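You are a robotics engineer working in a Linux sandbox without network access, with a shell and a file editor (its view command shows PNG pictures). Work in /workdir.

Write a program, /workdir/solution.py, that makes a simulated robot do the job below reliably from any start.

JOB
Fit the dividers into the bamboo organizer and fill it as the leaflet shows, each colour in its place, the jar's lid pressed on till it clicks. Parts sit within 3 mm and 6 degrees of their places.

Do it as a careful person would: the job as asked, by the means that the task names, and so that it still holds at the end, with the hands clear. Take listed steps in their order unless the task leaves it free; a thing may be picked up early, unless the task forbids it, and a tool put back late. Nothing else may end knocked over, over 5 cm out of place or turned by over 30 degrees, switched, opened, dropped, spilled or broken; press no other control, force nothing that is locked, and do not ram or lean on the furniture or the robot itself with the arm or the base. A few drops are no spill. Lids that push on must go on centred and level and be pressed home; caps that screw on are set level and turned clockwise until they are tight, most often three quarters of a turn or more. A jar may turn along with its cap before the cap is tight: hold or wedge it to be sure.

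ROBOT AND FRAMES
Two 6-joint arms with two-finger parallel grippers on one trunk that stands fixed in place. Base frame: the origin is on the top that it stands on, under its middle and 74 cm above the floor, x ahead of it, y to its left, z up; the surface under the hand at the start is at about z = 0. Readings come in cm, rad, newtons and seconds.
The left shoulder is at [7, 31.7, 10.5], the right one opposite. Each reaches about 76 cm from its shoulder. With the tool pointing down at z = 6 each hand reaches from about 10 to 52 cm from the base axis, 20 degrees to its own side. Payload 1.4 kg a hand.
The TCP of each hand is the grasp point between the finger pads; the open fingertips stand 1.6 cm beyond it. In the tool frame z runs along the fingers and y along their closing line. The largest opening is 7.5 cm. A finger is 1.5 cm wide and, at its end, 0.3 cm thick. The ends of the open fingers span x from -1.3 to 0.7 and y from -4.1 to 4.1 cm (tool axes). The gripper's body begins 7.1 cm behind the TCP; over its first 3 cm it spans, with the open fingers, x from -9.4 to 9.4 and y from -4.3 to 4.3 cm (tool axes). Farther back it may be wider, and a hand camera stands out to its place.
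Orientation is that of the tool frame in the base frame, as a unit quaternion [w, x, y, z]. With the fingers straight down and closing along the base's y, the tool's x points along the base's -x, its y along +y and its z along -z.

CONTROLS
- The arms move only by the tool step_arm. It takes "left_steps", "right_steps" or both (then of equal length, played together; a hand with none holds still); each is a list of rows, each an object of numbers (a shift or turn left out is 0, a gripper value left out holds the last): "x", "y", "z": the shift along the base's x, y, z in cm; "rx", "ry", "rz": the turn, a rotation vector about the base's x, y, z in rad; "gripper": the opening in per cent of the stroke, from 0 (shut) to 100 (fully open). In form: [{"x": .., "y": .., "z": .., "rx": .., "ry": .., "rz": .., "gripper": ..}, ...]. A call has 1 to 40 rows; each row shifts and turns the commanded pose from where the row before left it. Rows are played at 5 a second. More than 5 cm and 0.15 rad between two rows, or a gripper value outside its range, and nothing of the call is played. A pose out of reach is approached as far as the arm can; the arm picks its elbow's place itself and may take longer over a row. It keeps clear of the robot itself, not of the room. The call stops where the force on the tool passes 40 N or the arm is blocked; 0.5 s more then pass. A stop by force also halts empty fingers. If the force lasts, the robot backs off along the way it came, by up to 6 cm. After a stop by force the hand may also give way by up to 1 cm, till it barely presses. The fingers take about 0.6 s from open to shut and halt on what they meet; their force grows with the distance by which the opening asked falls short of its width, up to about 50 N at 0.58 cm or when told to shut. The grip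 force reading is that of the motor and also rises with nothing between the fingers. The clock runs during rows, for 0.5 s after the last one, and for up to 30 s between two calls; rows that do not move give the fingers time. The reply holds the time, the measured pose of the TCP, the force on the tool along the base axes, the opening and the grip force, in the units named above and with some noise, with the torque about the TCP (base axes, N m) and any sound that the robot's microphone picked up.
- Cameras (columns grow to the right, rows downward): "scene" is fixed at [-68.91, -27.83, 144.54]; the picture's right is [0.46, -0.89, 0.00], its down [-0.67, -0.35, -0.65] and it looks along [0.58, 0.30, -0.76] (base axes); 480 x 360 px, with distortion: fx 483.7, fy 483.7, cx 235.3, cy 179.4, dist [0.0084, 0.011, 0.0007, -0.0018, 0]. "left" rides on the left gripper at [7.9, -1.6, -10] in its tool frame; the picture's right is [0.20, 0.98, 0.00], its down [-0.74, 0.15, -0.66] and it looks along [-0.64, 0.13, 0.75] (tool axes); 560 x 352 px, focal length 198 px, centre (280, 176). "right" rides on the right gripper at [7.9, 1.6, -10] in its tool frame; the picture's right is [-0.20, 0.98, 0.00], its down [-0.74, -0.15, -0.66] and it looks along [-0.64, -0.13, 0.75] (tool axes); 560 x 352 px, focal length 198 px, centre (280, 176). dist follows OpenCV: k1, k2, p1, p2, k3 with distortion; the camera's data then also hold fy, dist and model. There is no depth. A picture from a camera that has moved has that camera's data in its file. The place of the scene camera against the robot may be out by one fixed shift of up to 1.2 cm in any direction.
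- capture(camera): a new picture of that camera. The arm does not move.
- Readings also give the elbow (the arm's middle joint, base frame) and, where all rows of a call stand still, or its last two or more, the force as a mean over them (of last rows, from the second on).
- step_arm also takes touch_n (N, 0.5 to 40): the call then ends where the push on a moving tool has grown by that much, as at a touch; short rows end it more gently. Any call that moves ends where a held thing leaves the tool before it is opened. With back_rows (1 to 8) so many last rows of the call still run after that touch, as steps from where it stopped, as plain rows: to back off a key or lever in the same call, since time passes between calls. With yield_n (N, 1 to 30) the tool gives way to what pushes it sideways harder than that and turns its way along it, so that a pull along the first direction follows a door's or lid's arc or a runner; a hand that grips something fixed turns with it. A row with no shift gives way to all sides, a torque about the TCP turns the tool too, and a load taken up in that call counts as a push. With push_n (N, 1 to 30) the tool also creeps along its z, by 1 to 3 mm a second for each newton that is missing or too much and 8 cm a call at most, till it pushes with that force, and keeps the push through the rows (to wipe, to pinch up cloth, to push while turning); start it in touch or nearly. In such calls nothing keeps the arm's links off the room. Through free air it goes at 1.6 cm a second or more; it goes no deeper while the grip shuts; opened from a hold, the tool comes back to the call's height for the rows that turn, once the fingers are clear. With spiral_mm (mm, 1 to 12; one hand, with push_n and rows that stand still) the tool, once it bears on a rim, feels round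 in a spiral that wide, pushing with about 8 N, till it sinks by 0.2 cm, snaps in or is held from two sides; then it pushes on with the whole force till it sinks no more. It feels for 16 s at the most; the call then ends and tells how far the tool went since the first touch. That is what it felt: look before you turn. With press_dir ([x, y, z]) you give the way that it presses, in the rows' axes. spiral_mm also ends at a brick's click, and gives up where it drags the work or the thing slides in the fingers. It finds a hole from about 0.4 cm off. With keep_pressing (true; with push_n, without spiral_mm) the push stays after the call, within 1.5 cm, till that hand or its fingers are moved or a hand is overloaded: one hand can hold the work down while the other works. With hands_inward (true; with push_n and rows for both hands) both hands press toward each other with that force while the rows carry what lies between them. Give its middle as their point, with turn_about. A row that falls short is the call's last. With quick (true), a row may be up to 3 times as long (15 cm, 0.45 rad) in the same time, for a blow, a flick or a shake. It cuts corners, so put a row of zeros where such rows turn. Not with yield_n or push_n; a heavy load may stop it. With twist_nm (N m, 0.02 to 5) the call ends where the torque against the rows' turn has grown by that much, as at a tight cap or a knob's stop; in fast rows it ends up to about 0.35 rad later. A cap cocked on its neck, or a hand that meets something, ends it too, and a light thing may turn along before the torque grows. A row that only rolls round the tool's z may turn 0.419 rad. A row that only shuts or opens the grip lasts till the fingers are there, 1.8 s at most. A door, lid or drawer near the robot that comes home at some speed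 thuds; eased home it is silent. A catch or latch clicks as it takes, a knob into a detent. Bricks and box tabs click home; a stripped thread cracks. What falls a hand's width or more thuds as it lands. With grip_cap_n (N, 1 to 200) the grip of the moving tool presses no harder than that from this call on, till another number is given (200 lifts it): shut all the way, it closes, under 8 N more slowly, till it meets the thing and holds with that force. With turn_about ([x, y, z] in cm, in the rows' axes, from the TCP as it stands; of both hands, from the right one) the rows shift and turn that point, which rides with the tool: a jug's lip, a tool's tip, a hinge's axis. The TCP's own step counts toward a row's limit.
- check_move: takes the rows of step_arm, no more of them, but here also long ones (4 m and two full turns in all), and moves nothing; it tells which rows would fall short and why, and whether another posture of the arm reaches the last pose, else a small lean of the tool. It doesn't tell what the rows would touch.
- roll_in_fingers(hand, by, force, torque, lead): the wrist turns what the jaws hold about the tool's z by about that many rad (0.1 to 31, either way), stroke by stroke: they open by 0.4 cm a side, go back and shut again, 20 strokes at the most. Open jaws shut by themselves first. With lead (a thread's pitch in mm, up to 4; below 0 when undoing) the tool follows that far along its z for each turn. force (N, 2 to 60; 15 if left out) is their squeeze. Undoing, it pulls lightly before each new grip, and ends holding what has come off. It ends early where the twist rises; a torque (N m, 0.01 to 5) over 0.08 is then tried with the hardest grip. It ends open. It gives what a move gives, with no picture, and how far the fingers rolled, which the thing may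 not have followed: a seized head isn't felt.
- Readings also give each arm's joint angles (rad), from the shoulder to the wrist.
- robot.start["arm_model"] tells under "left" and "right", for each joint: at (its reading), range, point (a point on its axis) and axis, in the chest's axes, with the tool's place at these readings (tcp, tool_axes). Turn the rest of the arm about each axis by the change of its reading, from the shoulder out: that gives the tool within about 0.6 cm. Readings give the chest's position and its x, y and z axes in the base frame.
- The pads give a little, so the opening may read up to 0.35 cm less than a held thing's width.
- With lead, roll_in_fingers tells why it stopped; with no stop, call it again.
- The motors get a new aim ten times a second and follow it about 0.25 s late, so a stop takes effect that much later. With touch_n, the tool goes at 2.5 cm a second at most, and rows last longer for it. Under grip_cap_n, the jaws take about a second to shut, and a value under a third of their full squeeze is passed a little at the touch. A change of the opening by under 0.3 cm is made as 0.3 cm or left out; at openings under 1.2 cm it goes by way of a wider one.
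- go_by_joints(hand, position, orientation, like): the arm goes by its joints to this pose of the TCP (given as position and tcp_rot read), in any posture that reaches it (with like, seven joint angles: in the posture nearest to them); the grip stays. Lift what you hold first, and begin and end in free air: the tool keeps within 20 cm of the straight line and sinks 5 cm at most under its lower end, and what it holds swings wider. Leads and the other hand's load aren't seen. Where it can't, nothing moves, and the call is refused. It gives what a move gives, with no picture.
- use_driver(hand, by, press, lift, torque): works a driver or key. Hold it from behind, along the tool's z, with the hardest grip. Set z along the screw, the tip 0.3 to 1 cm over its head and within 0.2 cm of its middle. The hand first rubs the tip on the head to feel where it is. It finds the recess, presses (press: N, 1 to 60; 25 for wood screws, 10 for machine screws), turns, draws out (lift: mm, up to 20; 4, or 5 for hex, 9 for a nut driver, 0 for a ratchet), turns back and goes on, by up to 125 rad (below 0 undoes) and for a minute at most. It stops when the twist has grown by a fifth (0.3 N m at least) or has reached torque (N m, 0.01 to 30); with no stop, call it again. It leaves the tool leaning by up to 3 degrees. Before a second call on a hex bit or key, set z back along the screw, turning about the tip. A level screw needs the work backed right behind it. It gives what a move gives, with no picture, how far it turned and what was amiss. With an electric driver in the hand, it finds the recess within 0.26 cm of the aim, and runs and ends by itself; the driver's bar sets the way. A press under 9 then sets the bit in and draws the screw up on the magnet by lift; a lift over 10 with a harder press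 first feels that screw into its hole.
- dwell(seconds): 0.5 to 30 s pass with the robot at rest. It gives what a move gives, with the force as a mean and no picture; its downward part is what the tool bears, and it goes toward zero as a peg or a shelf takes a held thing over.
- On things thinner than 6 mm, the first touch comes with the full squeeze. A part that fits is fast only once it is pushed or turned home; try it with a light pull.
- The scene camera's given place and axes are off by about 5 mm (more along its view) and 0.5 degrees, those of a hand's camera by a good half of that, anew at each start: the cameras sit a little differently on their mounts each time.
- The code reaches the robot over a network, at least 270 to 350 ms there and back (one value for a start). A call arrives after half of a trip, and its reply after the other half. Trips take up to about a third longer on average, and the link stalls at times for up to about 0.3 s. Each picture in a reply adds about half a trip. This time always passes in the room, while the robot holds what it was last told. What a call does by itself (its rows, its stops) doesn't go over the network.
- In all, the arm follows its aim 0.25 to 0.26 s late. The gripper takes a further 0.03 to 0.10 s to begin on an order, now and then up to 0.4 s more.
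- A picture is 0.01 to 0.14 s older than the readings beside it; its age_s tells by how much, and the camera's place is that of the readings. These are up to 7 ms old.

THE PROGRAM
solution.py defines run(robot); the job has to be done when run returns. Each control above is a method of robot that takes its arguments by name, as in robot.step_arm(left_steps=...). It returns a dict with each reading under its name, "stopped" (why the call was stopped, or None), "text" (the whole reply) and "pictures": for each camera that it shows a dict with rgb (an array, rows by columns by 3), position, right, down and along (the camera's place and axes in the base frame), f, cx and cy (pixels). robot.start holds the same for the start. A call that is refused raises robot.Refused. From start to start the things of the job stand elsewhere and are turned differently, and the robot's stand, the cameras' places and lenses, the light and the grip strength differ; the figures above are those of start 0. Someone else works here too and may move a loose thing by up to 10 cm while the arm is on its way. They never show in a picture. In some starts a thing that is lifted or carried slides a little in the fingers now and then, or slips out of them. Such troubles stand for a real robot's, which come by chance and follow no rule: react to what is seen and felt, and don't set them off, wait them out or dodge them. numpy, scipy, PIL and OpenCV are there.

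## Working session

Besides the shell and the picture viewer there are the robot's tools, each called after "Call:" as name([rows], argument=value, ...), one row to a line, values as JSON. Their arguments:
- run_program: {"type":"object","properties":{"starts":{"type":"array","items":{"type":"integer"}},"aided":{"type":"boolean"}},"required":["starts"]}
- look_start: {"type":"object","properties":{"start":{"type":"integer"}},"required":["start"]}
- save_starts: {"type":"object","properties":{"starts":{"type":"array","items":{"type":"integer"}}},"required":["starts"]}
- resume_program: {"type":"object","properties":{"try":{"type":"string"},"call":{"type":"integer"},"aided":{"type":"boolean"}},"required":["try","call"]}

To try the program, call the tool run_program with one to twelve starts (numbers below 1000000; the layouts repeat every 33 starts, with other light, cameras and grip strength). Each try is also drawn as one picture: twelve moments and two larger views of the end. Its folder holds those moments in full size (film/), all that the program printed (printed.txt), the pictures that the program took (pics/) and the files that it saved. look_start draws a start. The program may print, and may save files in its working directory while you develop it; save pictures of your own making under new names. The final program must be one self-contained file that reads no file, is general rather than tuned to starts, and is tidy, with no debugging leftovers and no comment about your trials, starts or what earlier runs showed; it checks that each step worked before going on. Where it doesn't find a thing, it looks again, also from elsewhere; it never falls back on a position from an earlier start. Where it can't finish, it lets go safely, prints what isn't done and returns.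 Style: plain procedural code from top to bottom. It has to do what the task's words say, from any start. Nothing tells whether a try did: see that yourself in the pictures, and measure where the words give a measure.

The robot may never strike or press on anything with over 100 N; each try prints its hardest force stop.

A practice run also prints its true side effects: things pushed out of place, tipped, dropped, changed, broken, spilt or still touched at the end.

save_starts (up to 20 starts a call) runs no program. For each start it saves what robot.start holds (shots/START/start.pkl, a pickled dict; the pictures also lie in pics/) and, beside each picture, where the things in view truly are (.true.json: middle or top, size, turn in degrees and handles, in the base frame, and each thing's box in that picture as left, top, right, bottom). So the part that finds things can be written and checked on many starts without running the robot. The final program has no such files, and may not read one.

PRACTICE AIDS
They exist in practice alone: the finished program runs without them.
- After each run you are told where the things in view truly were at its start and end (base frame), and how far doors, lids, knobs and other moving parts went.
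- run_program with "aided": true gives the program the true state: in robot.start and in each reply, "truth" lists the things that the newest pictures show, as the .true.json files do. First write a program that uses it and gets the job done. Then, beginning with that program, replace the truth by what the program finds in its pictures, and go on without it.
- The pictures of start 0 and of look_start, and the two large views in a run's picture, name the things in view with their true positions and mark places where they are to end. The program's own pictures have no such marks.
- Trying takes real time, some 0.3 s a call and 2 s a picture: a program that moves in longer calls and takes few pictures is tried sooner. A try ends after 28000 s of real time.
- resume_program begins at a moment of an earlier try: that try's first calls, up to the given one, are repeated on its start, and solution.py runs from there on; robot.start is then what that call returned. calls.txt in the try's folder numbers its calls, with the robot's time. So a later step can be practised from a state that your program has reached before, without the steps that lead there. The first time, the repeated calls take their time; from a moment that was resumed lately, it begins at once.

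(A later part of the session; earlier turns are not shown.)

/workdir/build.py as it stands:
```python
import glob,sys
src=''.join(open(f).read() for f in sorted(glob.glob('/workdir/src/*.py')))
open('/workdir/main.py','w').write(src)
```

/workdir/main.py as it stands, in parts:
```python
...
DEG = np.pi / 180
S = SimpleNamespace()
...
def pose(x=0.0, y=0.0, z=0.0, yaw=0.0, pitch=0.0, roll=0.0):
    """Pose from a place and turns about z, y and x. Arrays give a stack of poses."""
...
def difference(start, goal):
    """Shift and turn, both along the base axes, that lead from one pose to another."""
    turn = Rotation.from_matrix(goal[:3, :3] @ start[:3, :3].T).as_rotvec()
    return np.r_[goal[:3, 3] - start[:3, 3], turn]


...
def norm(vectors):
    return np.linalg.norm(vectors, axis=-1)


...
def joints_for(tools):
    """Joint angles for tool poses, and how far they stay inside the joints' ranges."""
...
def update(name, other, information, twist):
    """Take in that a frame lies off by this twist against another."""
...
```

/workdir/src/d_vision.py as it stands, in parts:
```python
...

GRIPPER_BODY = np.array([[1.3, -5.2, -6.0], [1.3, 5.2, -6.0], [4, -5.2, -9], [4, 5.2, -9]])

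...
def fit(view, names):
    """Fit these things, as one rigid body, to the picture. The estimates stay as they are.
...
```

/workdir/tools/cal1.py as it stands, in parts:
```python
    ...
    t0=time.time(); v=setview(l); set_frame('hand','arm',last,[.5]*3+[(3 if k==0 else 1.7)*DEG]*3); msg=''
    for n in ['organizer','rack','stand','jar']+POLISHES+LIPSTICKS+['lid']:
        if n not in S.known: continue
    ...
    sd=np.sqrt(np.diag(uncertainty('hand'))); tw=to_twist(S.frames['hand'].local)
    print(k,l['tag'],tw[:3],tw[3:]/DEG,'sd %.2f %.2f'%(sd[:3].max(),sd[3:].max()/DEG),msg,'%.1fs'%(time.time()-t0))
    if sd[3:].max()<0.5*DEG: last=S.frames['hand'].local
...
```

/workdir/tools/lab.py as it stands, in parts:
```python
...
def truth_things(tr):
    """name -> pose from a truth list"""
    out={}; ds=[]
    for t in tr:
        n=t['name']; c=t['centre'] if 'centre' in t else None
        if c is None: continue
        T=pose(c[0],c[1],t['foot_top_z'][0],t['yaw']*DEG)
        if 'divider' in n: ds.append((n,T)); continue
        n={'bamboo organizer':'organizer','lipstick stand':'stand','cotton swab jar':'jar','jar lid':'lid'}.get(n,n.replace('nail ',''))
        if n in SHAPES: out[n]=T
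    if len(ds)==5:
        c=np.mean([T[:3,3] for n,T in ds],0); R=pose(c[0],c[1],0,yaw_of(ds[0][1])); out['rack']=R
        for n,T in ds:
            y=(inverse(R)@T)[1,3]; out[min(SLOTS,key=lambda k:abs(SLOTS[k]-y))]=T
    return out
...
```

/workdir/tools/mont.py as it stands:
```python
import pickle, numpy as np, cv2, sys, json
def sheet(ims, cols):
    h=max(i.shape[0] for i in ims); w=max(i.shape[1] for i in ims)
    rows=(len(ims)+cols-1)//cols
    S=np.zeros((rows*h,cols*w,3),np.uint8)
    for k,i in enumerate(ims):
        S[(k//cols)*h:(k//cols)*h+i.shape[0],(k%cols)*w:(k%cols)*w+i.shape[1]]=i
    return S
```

View /workdir/v/a.png

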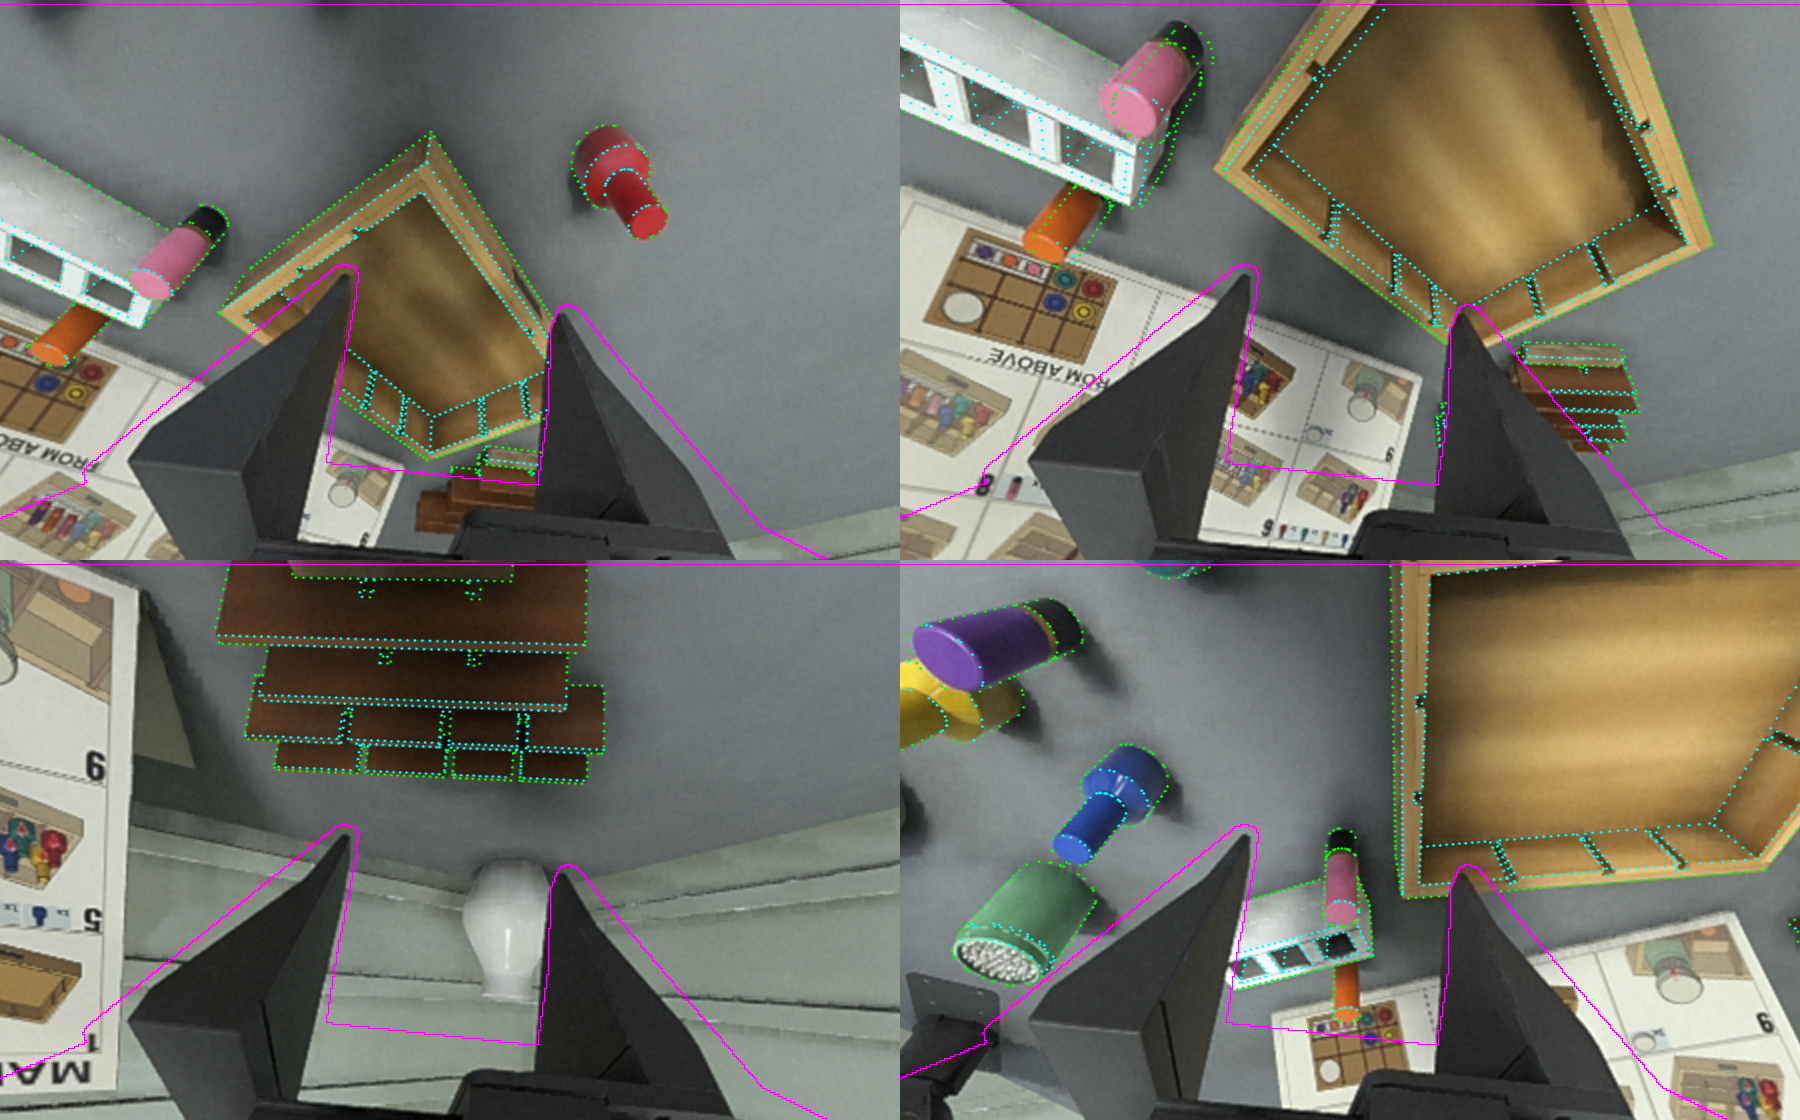

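```bash
cd /workdir && python3 - <<'EOF'
s=open('src/d_vision.py').read()
s=s.replace("GRIPPER_BODY = np.array([[1.3, -5.2, -6.0], [1.3, 5.2, -6.0], [4, -5.2, -9], [4, 5.2, -9]])","GRIPPER_BODY = np.array([[1.0, -5.2, -6.6], [1.0, 5.2, -6.6], [3, -5.2, -10], [3, 5.2, -10]])")
open('src/d_vision.py','w').write(s)
s=open('tools/cal1.py').read()
s=s.replace("""    for n in ['organizer','rack'""","""    r=fit(v,[n for n in ['organizer']+S.known[1:] ])
    if r and r.share>0.5: update('organizer','camera',0.1*r.information,r.twist); msg+=' all %.2f'%r.share
    for n in ['organizer','rack'""")
s=s.replace("[.5]*3","[.7]*3").replace("    print(k,","    if len(sys.argv)>2: print(k,")
open('tools/cal1.py','w').write(s)
EOF
python3 build.py; cd tools; export OMP_NUM_THREADS=1 OPENBLAS_NUM_THREADS=1; python3 cal1.py 13 v | tail -11;  for s in 1 4 19 21 35; do python3 cal1.py $s; done
cat > cal2.py <<'EOF'
from lab import *
for st in (1,4,13,19,21,35):
    D=pickle.load(open(f'/workdir/v/cal{st}.pkl','rb')); print(st)
    for d in D:
        sd=np.sqrt(np.diag(d['cov']))
        if sd[3:].max()>0.3*DEG or st not in (4,13,35): continue
        q=joints_for(d['reading'])[0]; df=difference(d['reading'],d['hand']); A=pose(yaw=-q[0])[:3,:3]
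        print(' q',(q/DEG).round().astype(int),'base',df[:3],'arm',df[:3]@A,df[3:]@A/DEG)
EOF
python3 cal2.py
```

```text
14 rack [ 0.14 -0.01 -0.99] [ 0.79 -2.41  0.16] sd 0.07 0.27  rack:0.86 0.3s
15 items [ 0.15 -0.89 -0.72] [-1.2  -2.44  0.91] sd 0.07 0.27  orga:0.96 rack:0.63 stan:0.62 pink:0.13! oran:0.06! 0.3s
16 items [-0.16 -0.82 -0.32] [-1.19 -2.92  0.77] sd 0.05 0.21  orga:0.89 rack:0.92 stan:0.99 pink:0.59 oran:0.84 lid:0.68 0.4s
17 items [-0.5  -0.83 -0.04] [-0.15 -2.14  1.52] sd 0.08 0.38  all 0.61 stan:0.79 jar:0.89 pink:0.36! oran:0.48! lid:0.69 0.3s
18 items [ 0.11 -1.24 -0.14] [-0.07 -2.52  0.77] sd 0.05 0.17  orga:0.97 rack:0.94 stan:0.89 jar:0.91 blue:0.91 pink:0.67 lid:1.00 0.4s
19 items [-0.21 -1.2   0.01] [-0.26 -2.81  0.54] sd 0.05 0.15  all 0.62 orga:1.00 rack:0.94 stan:0.89 jar:0.90 teal:0.92 yell:0.89 blue:0.68 pink:0.79 purp:0.68 lid:0.73 0.3s
20 items [-0.35 -0.75 -0.29] [-1.18 -2.6   0.76] sd 0.05 0.19  orga:0.95 rack:0.92 stan:0.93 jar:0.96 yell:0.73 blue:0.71 pink:0.76 0.4s
21 items [-0.46 -0.29 -0.37] [-2.5  -2.03  0.75] sd 0.04 0.16  orga:0.94 rack:0.97 stan:0.98 jar:0.59 yell:0.67 blue:0.80 pink:0.79 oran:0.93 purp:0.72 0.4s
22 items [ 0.38 -0.57 -0.35] [ 0.61 -2.67  0.78] sd 0.05 0.17  orga:0.96 rack:0.73 stan:1.00 red :0.97 teal:0.33! pink:0.70 oran:0.90 0.4s
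23 items [ 0.05 -0.19 -0.47] [-0.73 -2.73  0.62] sd 0.10 0.26  orga:0.50! rack:0.71 stan:0.93 red :1.00 pink:0.73 0.4s
24 items [ 0.93 -0.68 -0.4 ] [ 1.94 -2.03  0.33] sd 0.06 0.19  orga:0.88 rack:0.71 stan:1.00 red :0.93 teal:0.63 blue:0.40! pink:0.75 oran:0.80 0.4s
[159. 153. 136.]
[114. 126. 130.]
[128. 124. 116.]
[145. 139. 122.]
[149. 155. 152.]
1
4
 q [21 46 43 56 90  0] base [ 0.11  0.77 -1.02] arm [-0.17  0.76 -1.02] [-0.62  3.8   0.78]
 q [ 10  62  14  68  69 -27] base [-2.37  1.21 -5.37] arm [-2.55  0.76 -5.37] [-0.19  9.58  0.64]
13
 q [ 9 16 83 76 91  0] base [-0.15 -0.09  0.48] arm [-0.13 -0.11  0.48] [ 0.77 -2.81 -0.52]
 q [10 -2 98 79 90  0] base [-0.14 -0.04  0.55] arm [-0.13 -0.06  0.55] [ 0.61 -2.95 -0.62]
 q [  5 -13 118  48  77 -21] base [-0.33  0.15  0.74] arm [-0.34  0.12  0.74] [ 0.97 -3.23 -0.2 ]
 q [13 11 90 71 97 39] base [-0.33 -0.4   0.52] arm [-0.23 -0.46  0.52] [ 0.87 -2.8  -0.59]
 q [ 14  10  91  76 105  79] base [-0.32 -0.7   0.47] arm [-0.14 -0.76  0.47] [ 0.8  -2.82 -0.65]
 q [ 23   5 100  62 122  66] base [-0.6  -0.83  0.56] arm [-0.21 -1.    0.56] [ 0.79 -2.57 -0.64]
 q [  9  -7 107  79  90   0] base [-0.16 -0.21  0.54] arm [-0.13 -0.23  0.54] [ 0.87 -2.67 -0.7 ]
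 q [ 9 10 91 64 90  0] base [-0.3  -0.1   0.63] arm [-0.28 -0.14  0.63] [ 0.82 -3.02 -0.42]
 q [ 0  7 91 73 90  0] base [-0.34  0.02  0.55] arm [-0.34  0.02  0.55] [ 0.54 -3.14 -0.36]
 q [  2  48  36  69 106  29] base [-0.55 -0.34  0.77] arm [-0.54 -0.36  0.77] [ 0.8  -2.35 -0.56]
 q [20  7 92 71 90  0] base [-0.57 -0.74  0.68] arm [-0.29 -0.89  0.68] [ 1.33 -2.46 -0.67]
 q [40 14 84 72 90  0] base [-0.45 -0.7   0.35] arm [ 0.1  -0.82  0.35] [ 1.32 -2.91 -0.54]
 q [64  7 93 71 95 28] base [-0.82 -0.93  0.13] arm [ 0.48 -1.15  0.13] [ 1.39 -2.11 -0.74]
 q [ 70  -3 105  78  91  26] base [-0.69 -1.   -0.02] arm [ 0.7  -0.99 -0.02] [ 1.44 -2.42 -0.57]
 q [ 50 -10 105  76  90   1] base [-0.38 -0.71  0.34] arm [ 0.31 -0.75  0.34] [ 1.32 -2.58 -0.56]
 q [ 36   1 103  76  89 -34] base [-0.11 -0.53  0.37] arm [ 0.22 -0.5   0.37] [ 0.96 -3.09 -0.71]
 q [ 24   1 103  77  90  34] base [-0.28 -0.62  0.36] arm [-0.   -0.68  0.36] [ 0.96 -2.56 -0.77]
 q [ 10  -6 107  79  90   1] base [-0.09 -0.17  0.47] arm [-0.05 -0.19  0.47] [ 0.78 -2.72 -0.61]
 q [42 12 89 75 99 66] base [-0.62 -1.02  0.24] arm [ 0.23 -1.17  0.24] [ 1.13 -2.51 -0.63]
19
21
35
 q [28 51 29 78 91  0] base [-0.99  0.94 -0.96] arm [-1.32  0.37 -0.96] [ 2.24  4.05 -0.57]
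 q [28 51 29 78 90  0] base [-1.65  1.35 -2.49] arm [-2.08  0.43 -2.49] [ 1.99  7.99 -0.6 ]
```

```bash
cd /workdir/tools; export OMP_NUM_THREADS=1 OPENBLAS_NUM_THREADS=1; python3 cal1.py 21 v | head -6; python3 cal1.py 35 v | head -4; cd ../v; python3 -c "
import cv2,sys
sys.path.insert(0,'../tools')
from mont import sheet
cv2.imwrite('a.png',sheet([cv2.imread(f)[:500,150:950] for f in ('o21_0.png','o21_1.png','o35_0.png','o4_1.png')],2))"
```

```text
[145. 139. 122.]
0 org [ 0.09  0.19 -0.45] [ 0.21 -0.75  0.99] sd 0.07 0.30  all 0.60 orga:1.00 rack:0.78 0.3s
1 org [ 0.07  0.33 -0.51] [ 0.38 -0.72  0.71] sd 0.06 0.24  all 0.52 orga:0.95 rack:0.76 stan:0.98 pink:0.84 purp:0.58 0.2s
2 org [-0.13  0.21 -0.49] [-0.4  -0.67  1.13] sd 0.04 0.14  all 0.53 orga:1.00 rack:0.90 red :0.62 pink:0.79 purp:0.85 0.3s
3 org [-0.21  0.42 -0.46] [-0.88 -0.26  1.33] sd 0.05 0.19  all 0.54 orga:1.00 stan:0.74 red :0.79 teal:0.90 yell:0.82 blue:0.79 oran:1.00 0.3s
4 org [-0.02  0.33 -0.59] [ 0.06 -0.78  1.01] sd 0.04 0.13  all 0.52 orga:1.00 rack:0.93 stan:0.88 pink:0.77 0.3s
[149. 155. 152.]
0 org [1.58 0.38 0.38] [-1.87  4.02  1.43] sd 0.08 0.30  orga:0.88 rack:0.77 0.3s
1 org [-0.36  0.09 -0.12] [-1.02  2.48 -1.37] sd 0.61 1.49  orga:0.05! red :0.53! pink:0.65 0.4s
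2 org [1.58 0.38 0.38] [-1.87  4.02  1.43] sd 0.70 1.70  orga:0.50! rack:0.06! 0.4s
```

View /workdir/v/a.png

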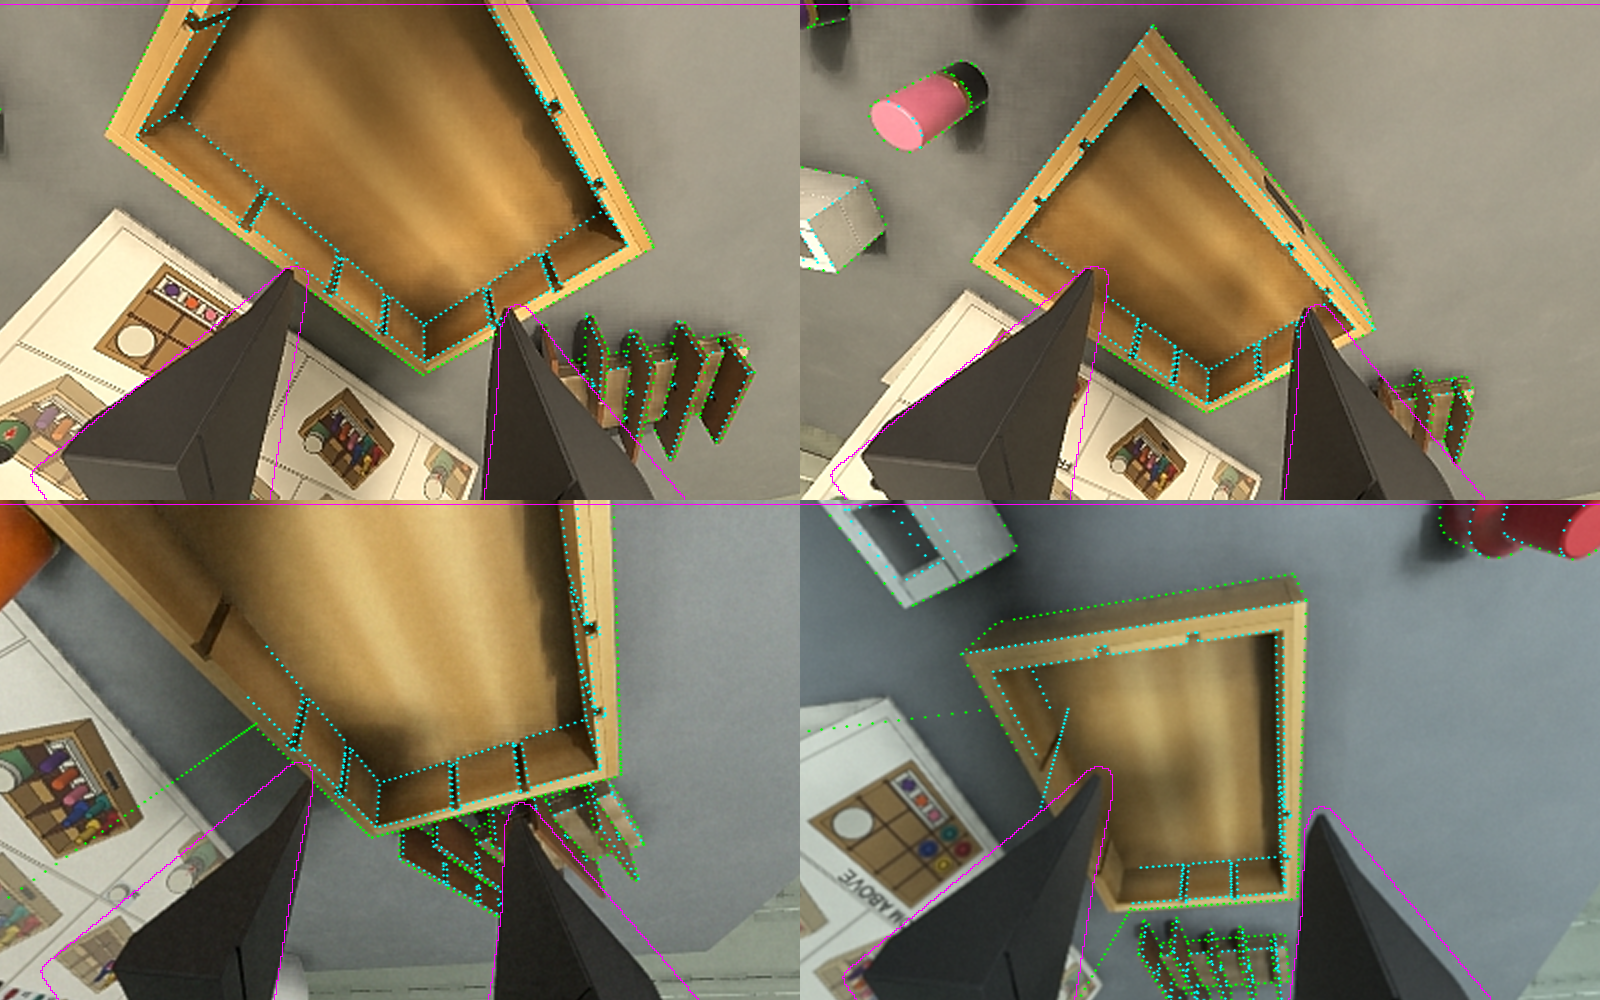

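```bash
cd /workdir/tools; export OMP_NUM_THREADS=1 OPENBLAS_NUM_THREADS=1; python3 -c "
from lab import *
for n in (0,4,13,19,21):
    L=pickle.load(open(f'/workdir/runs/007_start{n}/log.pkl','rb')) if n else pickle.load(open(f'/workdir/runs/005_start0/log.pkl','rb'))
    s=set()
    for l in L[1:]:
        for t in l['truth'] or []:
            if t['name'] in('leaflet','bamboo organizer'): s.add(str(t))
    print(n,s)
"; sed -i "s/        if n in SHAPES: out\[n\]=T/        if n in SHAPES and n!='leaflet': out[n]=T/" lab.py; (for s in 1 4 13; do python3 cal1.py $s; done & for s in 19 21 35; do python3 cal1.py $s; done; wait) >/dev/null; sed -i 's/st not in (4,13,35)/st not in (4,35)/' cal2.py; python3 cal2.py
```

```text
0 {"{'name': 'bamboo organizer', 'centre': [37.6, 23.8, 2.3], 'size': [22.0, 16.4, 4.6], 'yaw': -140.0, 'tilt': 0, 'foot_top_z': [0.0, 4.6]}"}
4 {"{'name': 'leaflet', 'centre': [54.9, -19.4, 13.3], 'size': [42.0, 19.3, 26.5], 'yaw': 172.0, 'tilt': 0, 'foot_top_z': [0.0, 26.5]}", "{'name': 'bamboo organizer', 'centre': [45.5, 9.2, 2.3], 'size': [22.0, 16.4, 4.6], 'yaw': 173.0, 'tilt': 0, 'foot_top_z': [0.0, 4.6]}"}
13 {"{'name': 'bamboo organizer', 'centre': [37.5, 24.9, 2.3], 'size': [22.0, 16.4, 4.6], 'yaw': -145.0, 'tilt': 0, 'foot_top_z': [0.0, 4.6]}"}
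19 {"{'name': 'leaflet', 'centre': [54.3, -22.5, 13.3], 'size': [42.0, 19.3, 26.5], 'yaw': -171.0, 'tilt': 0, 'foot_top_z': [0.0, 26.5]}", "{'name': 'bamboo organizer', 'centre': [50.2, 1.0, 2.3], 'size': [22.0, 16.4, 4.6], 'yaw': -178.0, 'tilt': 0, 'foot_top_z': [0.0, 4.6]}"}
21 {"{'name': 'bamboo organizer', 'centre': [38.7, 27.1, 2.3], 'size': [22.0, 16.4, 4.6], 'yaw': -132.0, 'tilt': 0, 'foot_top_z': [0.0, 4.6]}"}
1
4
 q [ 23  41  46  84  78 -49] base [-0.04  0.71 -0.34] arm [-0.31  0.64 -0.34] [0.02 3.89 0.81]
 q [ 25  15  89  49  79 -20] base [-0.45  1.06 -0.61] arm [-0.86  0.77 -0.61] [0.14 3.52 1.01]
 q [ 39  35  60  70 121  62] base [ 0.43  1.26 -0.57] arm [-0.46  1.25 -0.57] [0.15 3.17 0.77]
 q [28 23 74 83 90  1] base [ 0.26  0.76 -0.07] arm [-0.13  0.79 -0.07] [0.31 3.24 0.86]
 q [ 0  7 91 72 90  0] base [ 0.03  0.13 -0.31] arm [ 0.03  0.13 -0.31] [-0.67  3.42  0.94]
 q [17 45 40 64 90  0] base [ 0.01  0.76 -0.87] arm [-0.21  0.73 -0.87] [-0.64  3.18  0.81]
 q [21 46 43 56 90  0] base [ 0.07  0.75 -0.98] arm [-0.2   0.72 -0.98] [-0.52  3.76  0.79]
 q [ 24  47  43  56 110  27] base [0.69 0.73 0.15] arm [0.32 0.95 0.15] [-0.49  1.02  0.34]
 q [20  7 91 73 90  0] base [ 0.09  0.68 -0.18] arm [-0.14  0.67 -0.18] [0.02 3.47 0.85]
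 q [40 16 82 72 90  0] base [ 0.3   1.22 -0.27] arm [-0.56  1.13 -0.27] [0.04 3.69 0.79]
 q [55 16 83 67 90  0] base [ 0.54  1.57 -0.49] arm [-0.98  1.34 -0.49] [0.11 3.6  0.88]
 q [64  6 93 71 95 28] base [ 0.87  1.62 -0.47] arm [-1.06  1.5  -0.47] [0.36 3.89 1.04]
 q [ 51 -10 105  76  90   1] base [ 0.48  1.36 -0.3 ] arm [-0.74  1.23 -0.3 ] [0.46 3.88 1.01]
 q [ 36   1 102  76  89 -34] base [ 0.29  0.99 -0.05] arm [-0.36  0.97 -0.05] [0.37 3.49 1.01]
 q [ 23   1 103  76  90  33] base [ 0.23  0.85 -0.13] arm [-0.12  0.87 -0.13] [-0.02  2.96  0.78]
 q [ 10  -6 107  79  90   1] base [0.15 0.41 0.07] arm [0.08 0.43 0.07] [0.16 2.88 1.11]
 q [42 13 88 75 99 67] base [ 0.4   1.31 -0.33] arm [-0.58  1.23 -0.33] [0.44 3.18 0.93]
13
19
21
35
 q [28 51 29 78 91  0] base [-0.98  0.94 -0.95] arm [-1.3   0.38 -0.95] [ 2.12  4.13 -0.57]
 q [28 51 29 78 90  0] base [-1.59  1.54 -2.55] arm [-2.12  0.63 -2.55] [ 1.64  7.58 -0.76]
 q [16 45 44 56 90  0] base [-0.85  1.09 -1.14] arm [-1.12  0.82 -1.14] [-0.02  3.63 -1.68]
```

```bash
cd /workdir/tools; export OMP_NUM_THREADS=1 OPENBLAS_NUM_THREADS=1; python3 -c "
from lab import *
for n in (1,4,13,19,21,35):
    L=pickle.load(open(f'/workdir/runs/007_start{n}/log.pkl','rb'))
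    s={}
    for k,l in enumerate([L[0]['start']]+L[1:]):
        for nm,T in truth_things(l['truth']).items(): s.setdefault(nm,[]).append((k,T[:2,3]))
    print(n,[(nm,[(k,p) for (k,p),(k0,p0) in zip(v[1:],v) if norm(p-p0)>0.15],v[0][1]) for nm,v in s.items() if np.ptp([p for k,p in v],axis=0).max()>0.15], len(s))
"; python3 cal1.py 35 v | head -12;  python3 cal1.py 19 v | head -5
```

```text
1 [] 17
4 [] 17
13 [] 17
19 [] 17
21 [] 17
35 [] 17
[149. 155. 152.]
0 org [1.57 0.39 0.37] [-1.76  4.11  1.39] sd 0.08 0.28  orga:0.97 rack:0.76 oran:0.45! 0.3s
1 org [-0.63  0.4  -1.55] [-1.43  1.32  1.34] sd 0.26 0.84  orga:0.41! rack:0.34! red :0.55 oran:0.95 0.5s
2 org [1.57 0.39 0.37] [-1.76  4.11  1.39] sd 0.70 1.70  orga:0.43! rack:0.07! stan:0.31! oran:0.38! 0.4s
3 org [-1.25  0.64 -1.13] [-0.23  0.28 -2.09] sd 0.56 1.48  orga:0.19! rack:0.15! oran:0.94 0.5s
4 org [ 0.53  0.9  -0.01] [-3.91  1.84  2.91] sd 0.10 0.43  orga:0.84 rack:0.75 red :0.47! 0.3s
5 org [0.05 0.72 0.29] [-3.77  1.15  3.22] sd 0.27 0.67  orga:0.46! rack:0.87 red :0.74 0.3s
6 org [ 2.44  0.48 -0.27] [-3.97  0.73  2.25] sd 0.31 0.71  orga:0.69 rack:0.29! stan:0.07! red :0.02! teal:0.19! pink:0.13! oran:0.00! purp:0.08! 0.5s
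7 org [2.92 0.64 1.57] [-1.25  7.58  1.3 ] sd 0.06 0.24  all 0.64 orga:0.76 rack:0.70 oran:0.06! 0.2s
8 first [2.92 0.64 1.57] [-1.25  7.58  1.3 ] sd 0.70 1.70  orga:0.42! teal:0.55! 0.2s
9 rack [1.35 1.41 0.1 ] [1.24 5.9  0.92] sd 0.31 0.77  orga:0.66 rack:0.55! 0.3s
10 rack [1.57 0.81 0.3 ] [0.98 3.63 1.37] sd 0.08 0.24  orga:0.73 rack:0.56 0.3s
[128. 124. 116.]
0 org [1.38 0.79 0.87] [-0.73  4.39  1.44] sd 0.08 0.34  all 0.60 orga:0.94 rack:0.64 0.2s
1 org [1.63 0.45 0.4 ] [-1.21  3.91  1.05] sd 0.14 0.45  orga:0.84 rack:0.57 stan:0.53! red :0.00! 0.3s
2 org [ 1.39 -0.13  0.56] [ 2.88  3.35 -0.27] sd 0.06 0.15  orga:0.82 rack:0.80 stan:1.00 oran:0.90 0.4s
3 org [2.03 1.09 0.31] [2.3  3.63 0.4 ] sd 0.07 0.29  orga:0.60 rack:0.48! stan:0.64 0.3s
```

```bash
cd /workdir/v; python3 -c "
import cv2,sys
sys.path.insert(0,'../tools')
from mont import sheet
cv2.imwrite('a.png',sheet([cv2.imread(f)[:500,150:950] for f in ('o35_0.png','o35_2.png','o19_1.png','o1_1.png')],2))"; cd ../tools;  python3 cal1.py 1 v | head -5
```

```text
[159. 153. 136.]
0 org [0.28 0.28 0.1 ] [ 1.09  4.89 -3.19] sd 0.06 0.27  all 0.51 orga:0.99 rack:0.81 stan:0.71 0.3s
1 org [ 0.22  0.48 -0.38] [ 1.82  5.86 -2.41] sd 0.10 0.37  all 0.78 orga:0.69 rack:0.61 stan:0.37! red :0.31! 0.2s
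2 org [ 1.22 -0.84 -0.23] [ 1.72  1.98 -3.77] sd 0.15 0.54  orga:0.56 rack:0.29! stan:0.06! yell:0.04! oran:0.03! 0.5s
3 org [ 0.56 -1.04 -0.35] [ 1.89 -0.09 -4.75] sd 0.09 0.41  orga:0.78 rack:0.22! jar:0.32! red :0.07! yell:0.07! blue:0.41! pink:0.09! oran:0.34! 0.5s
```

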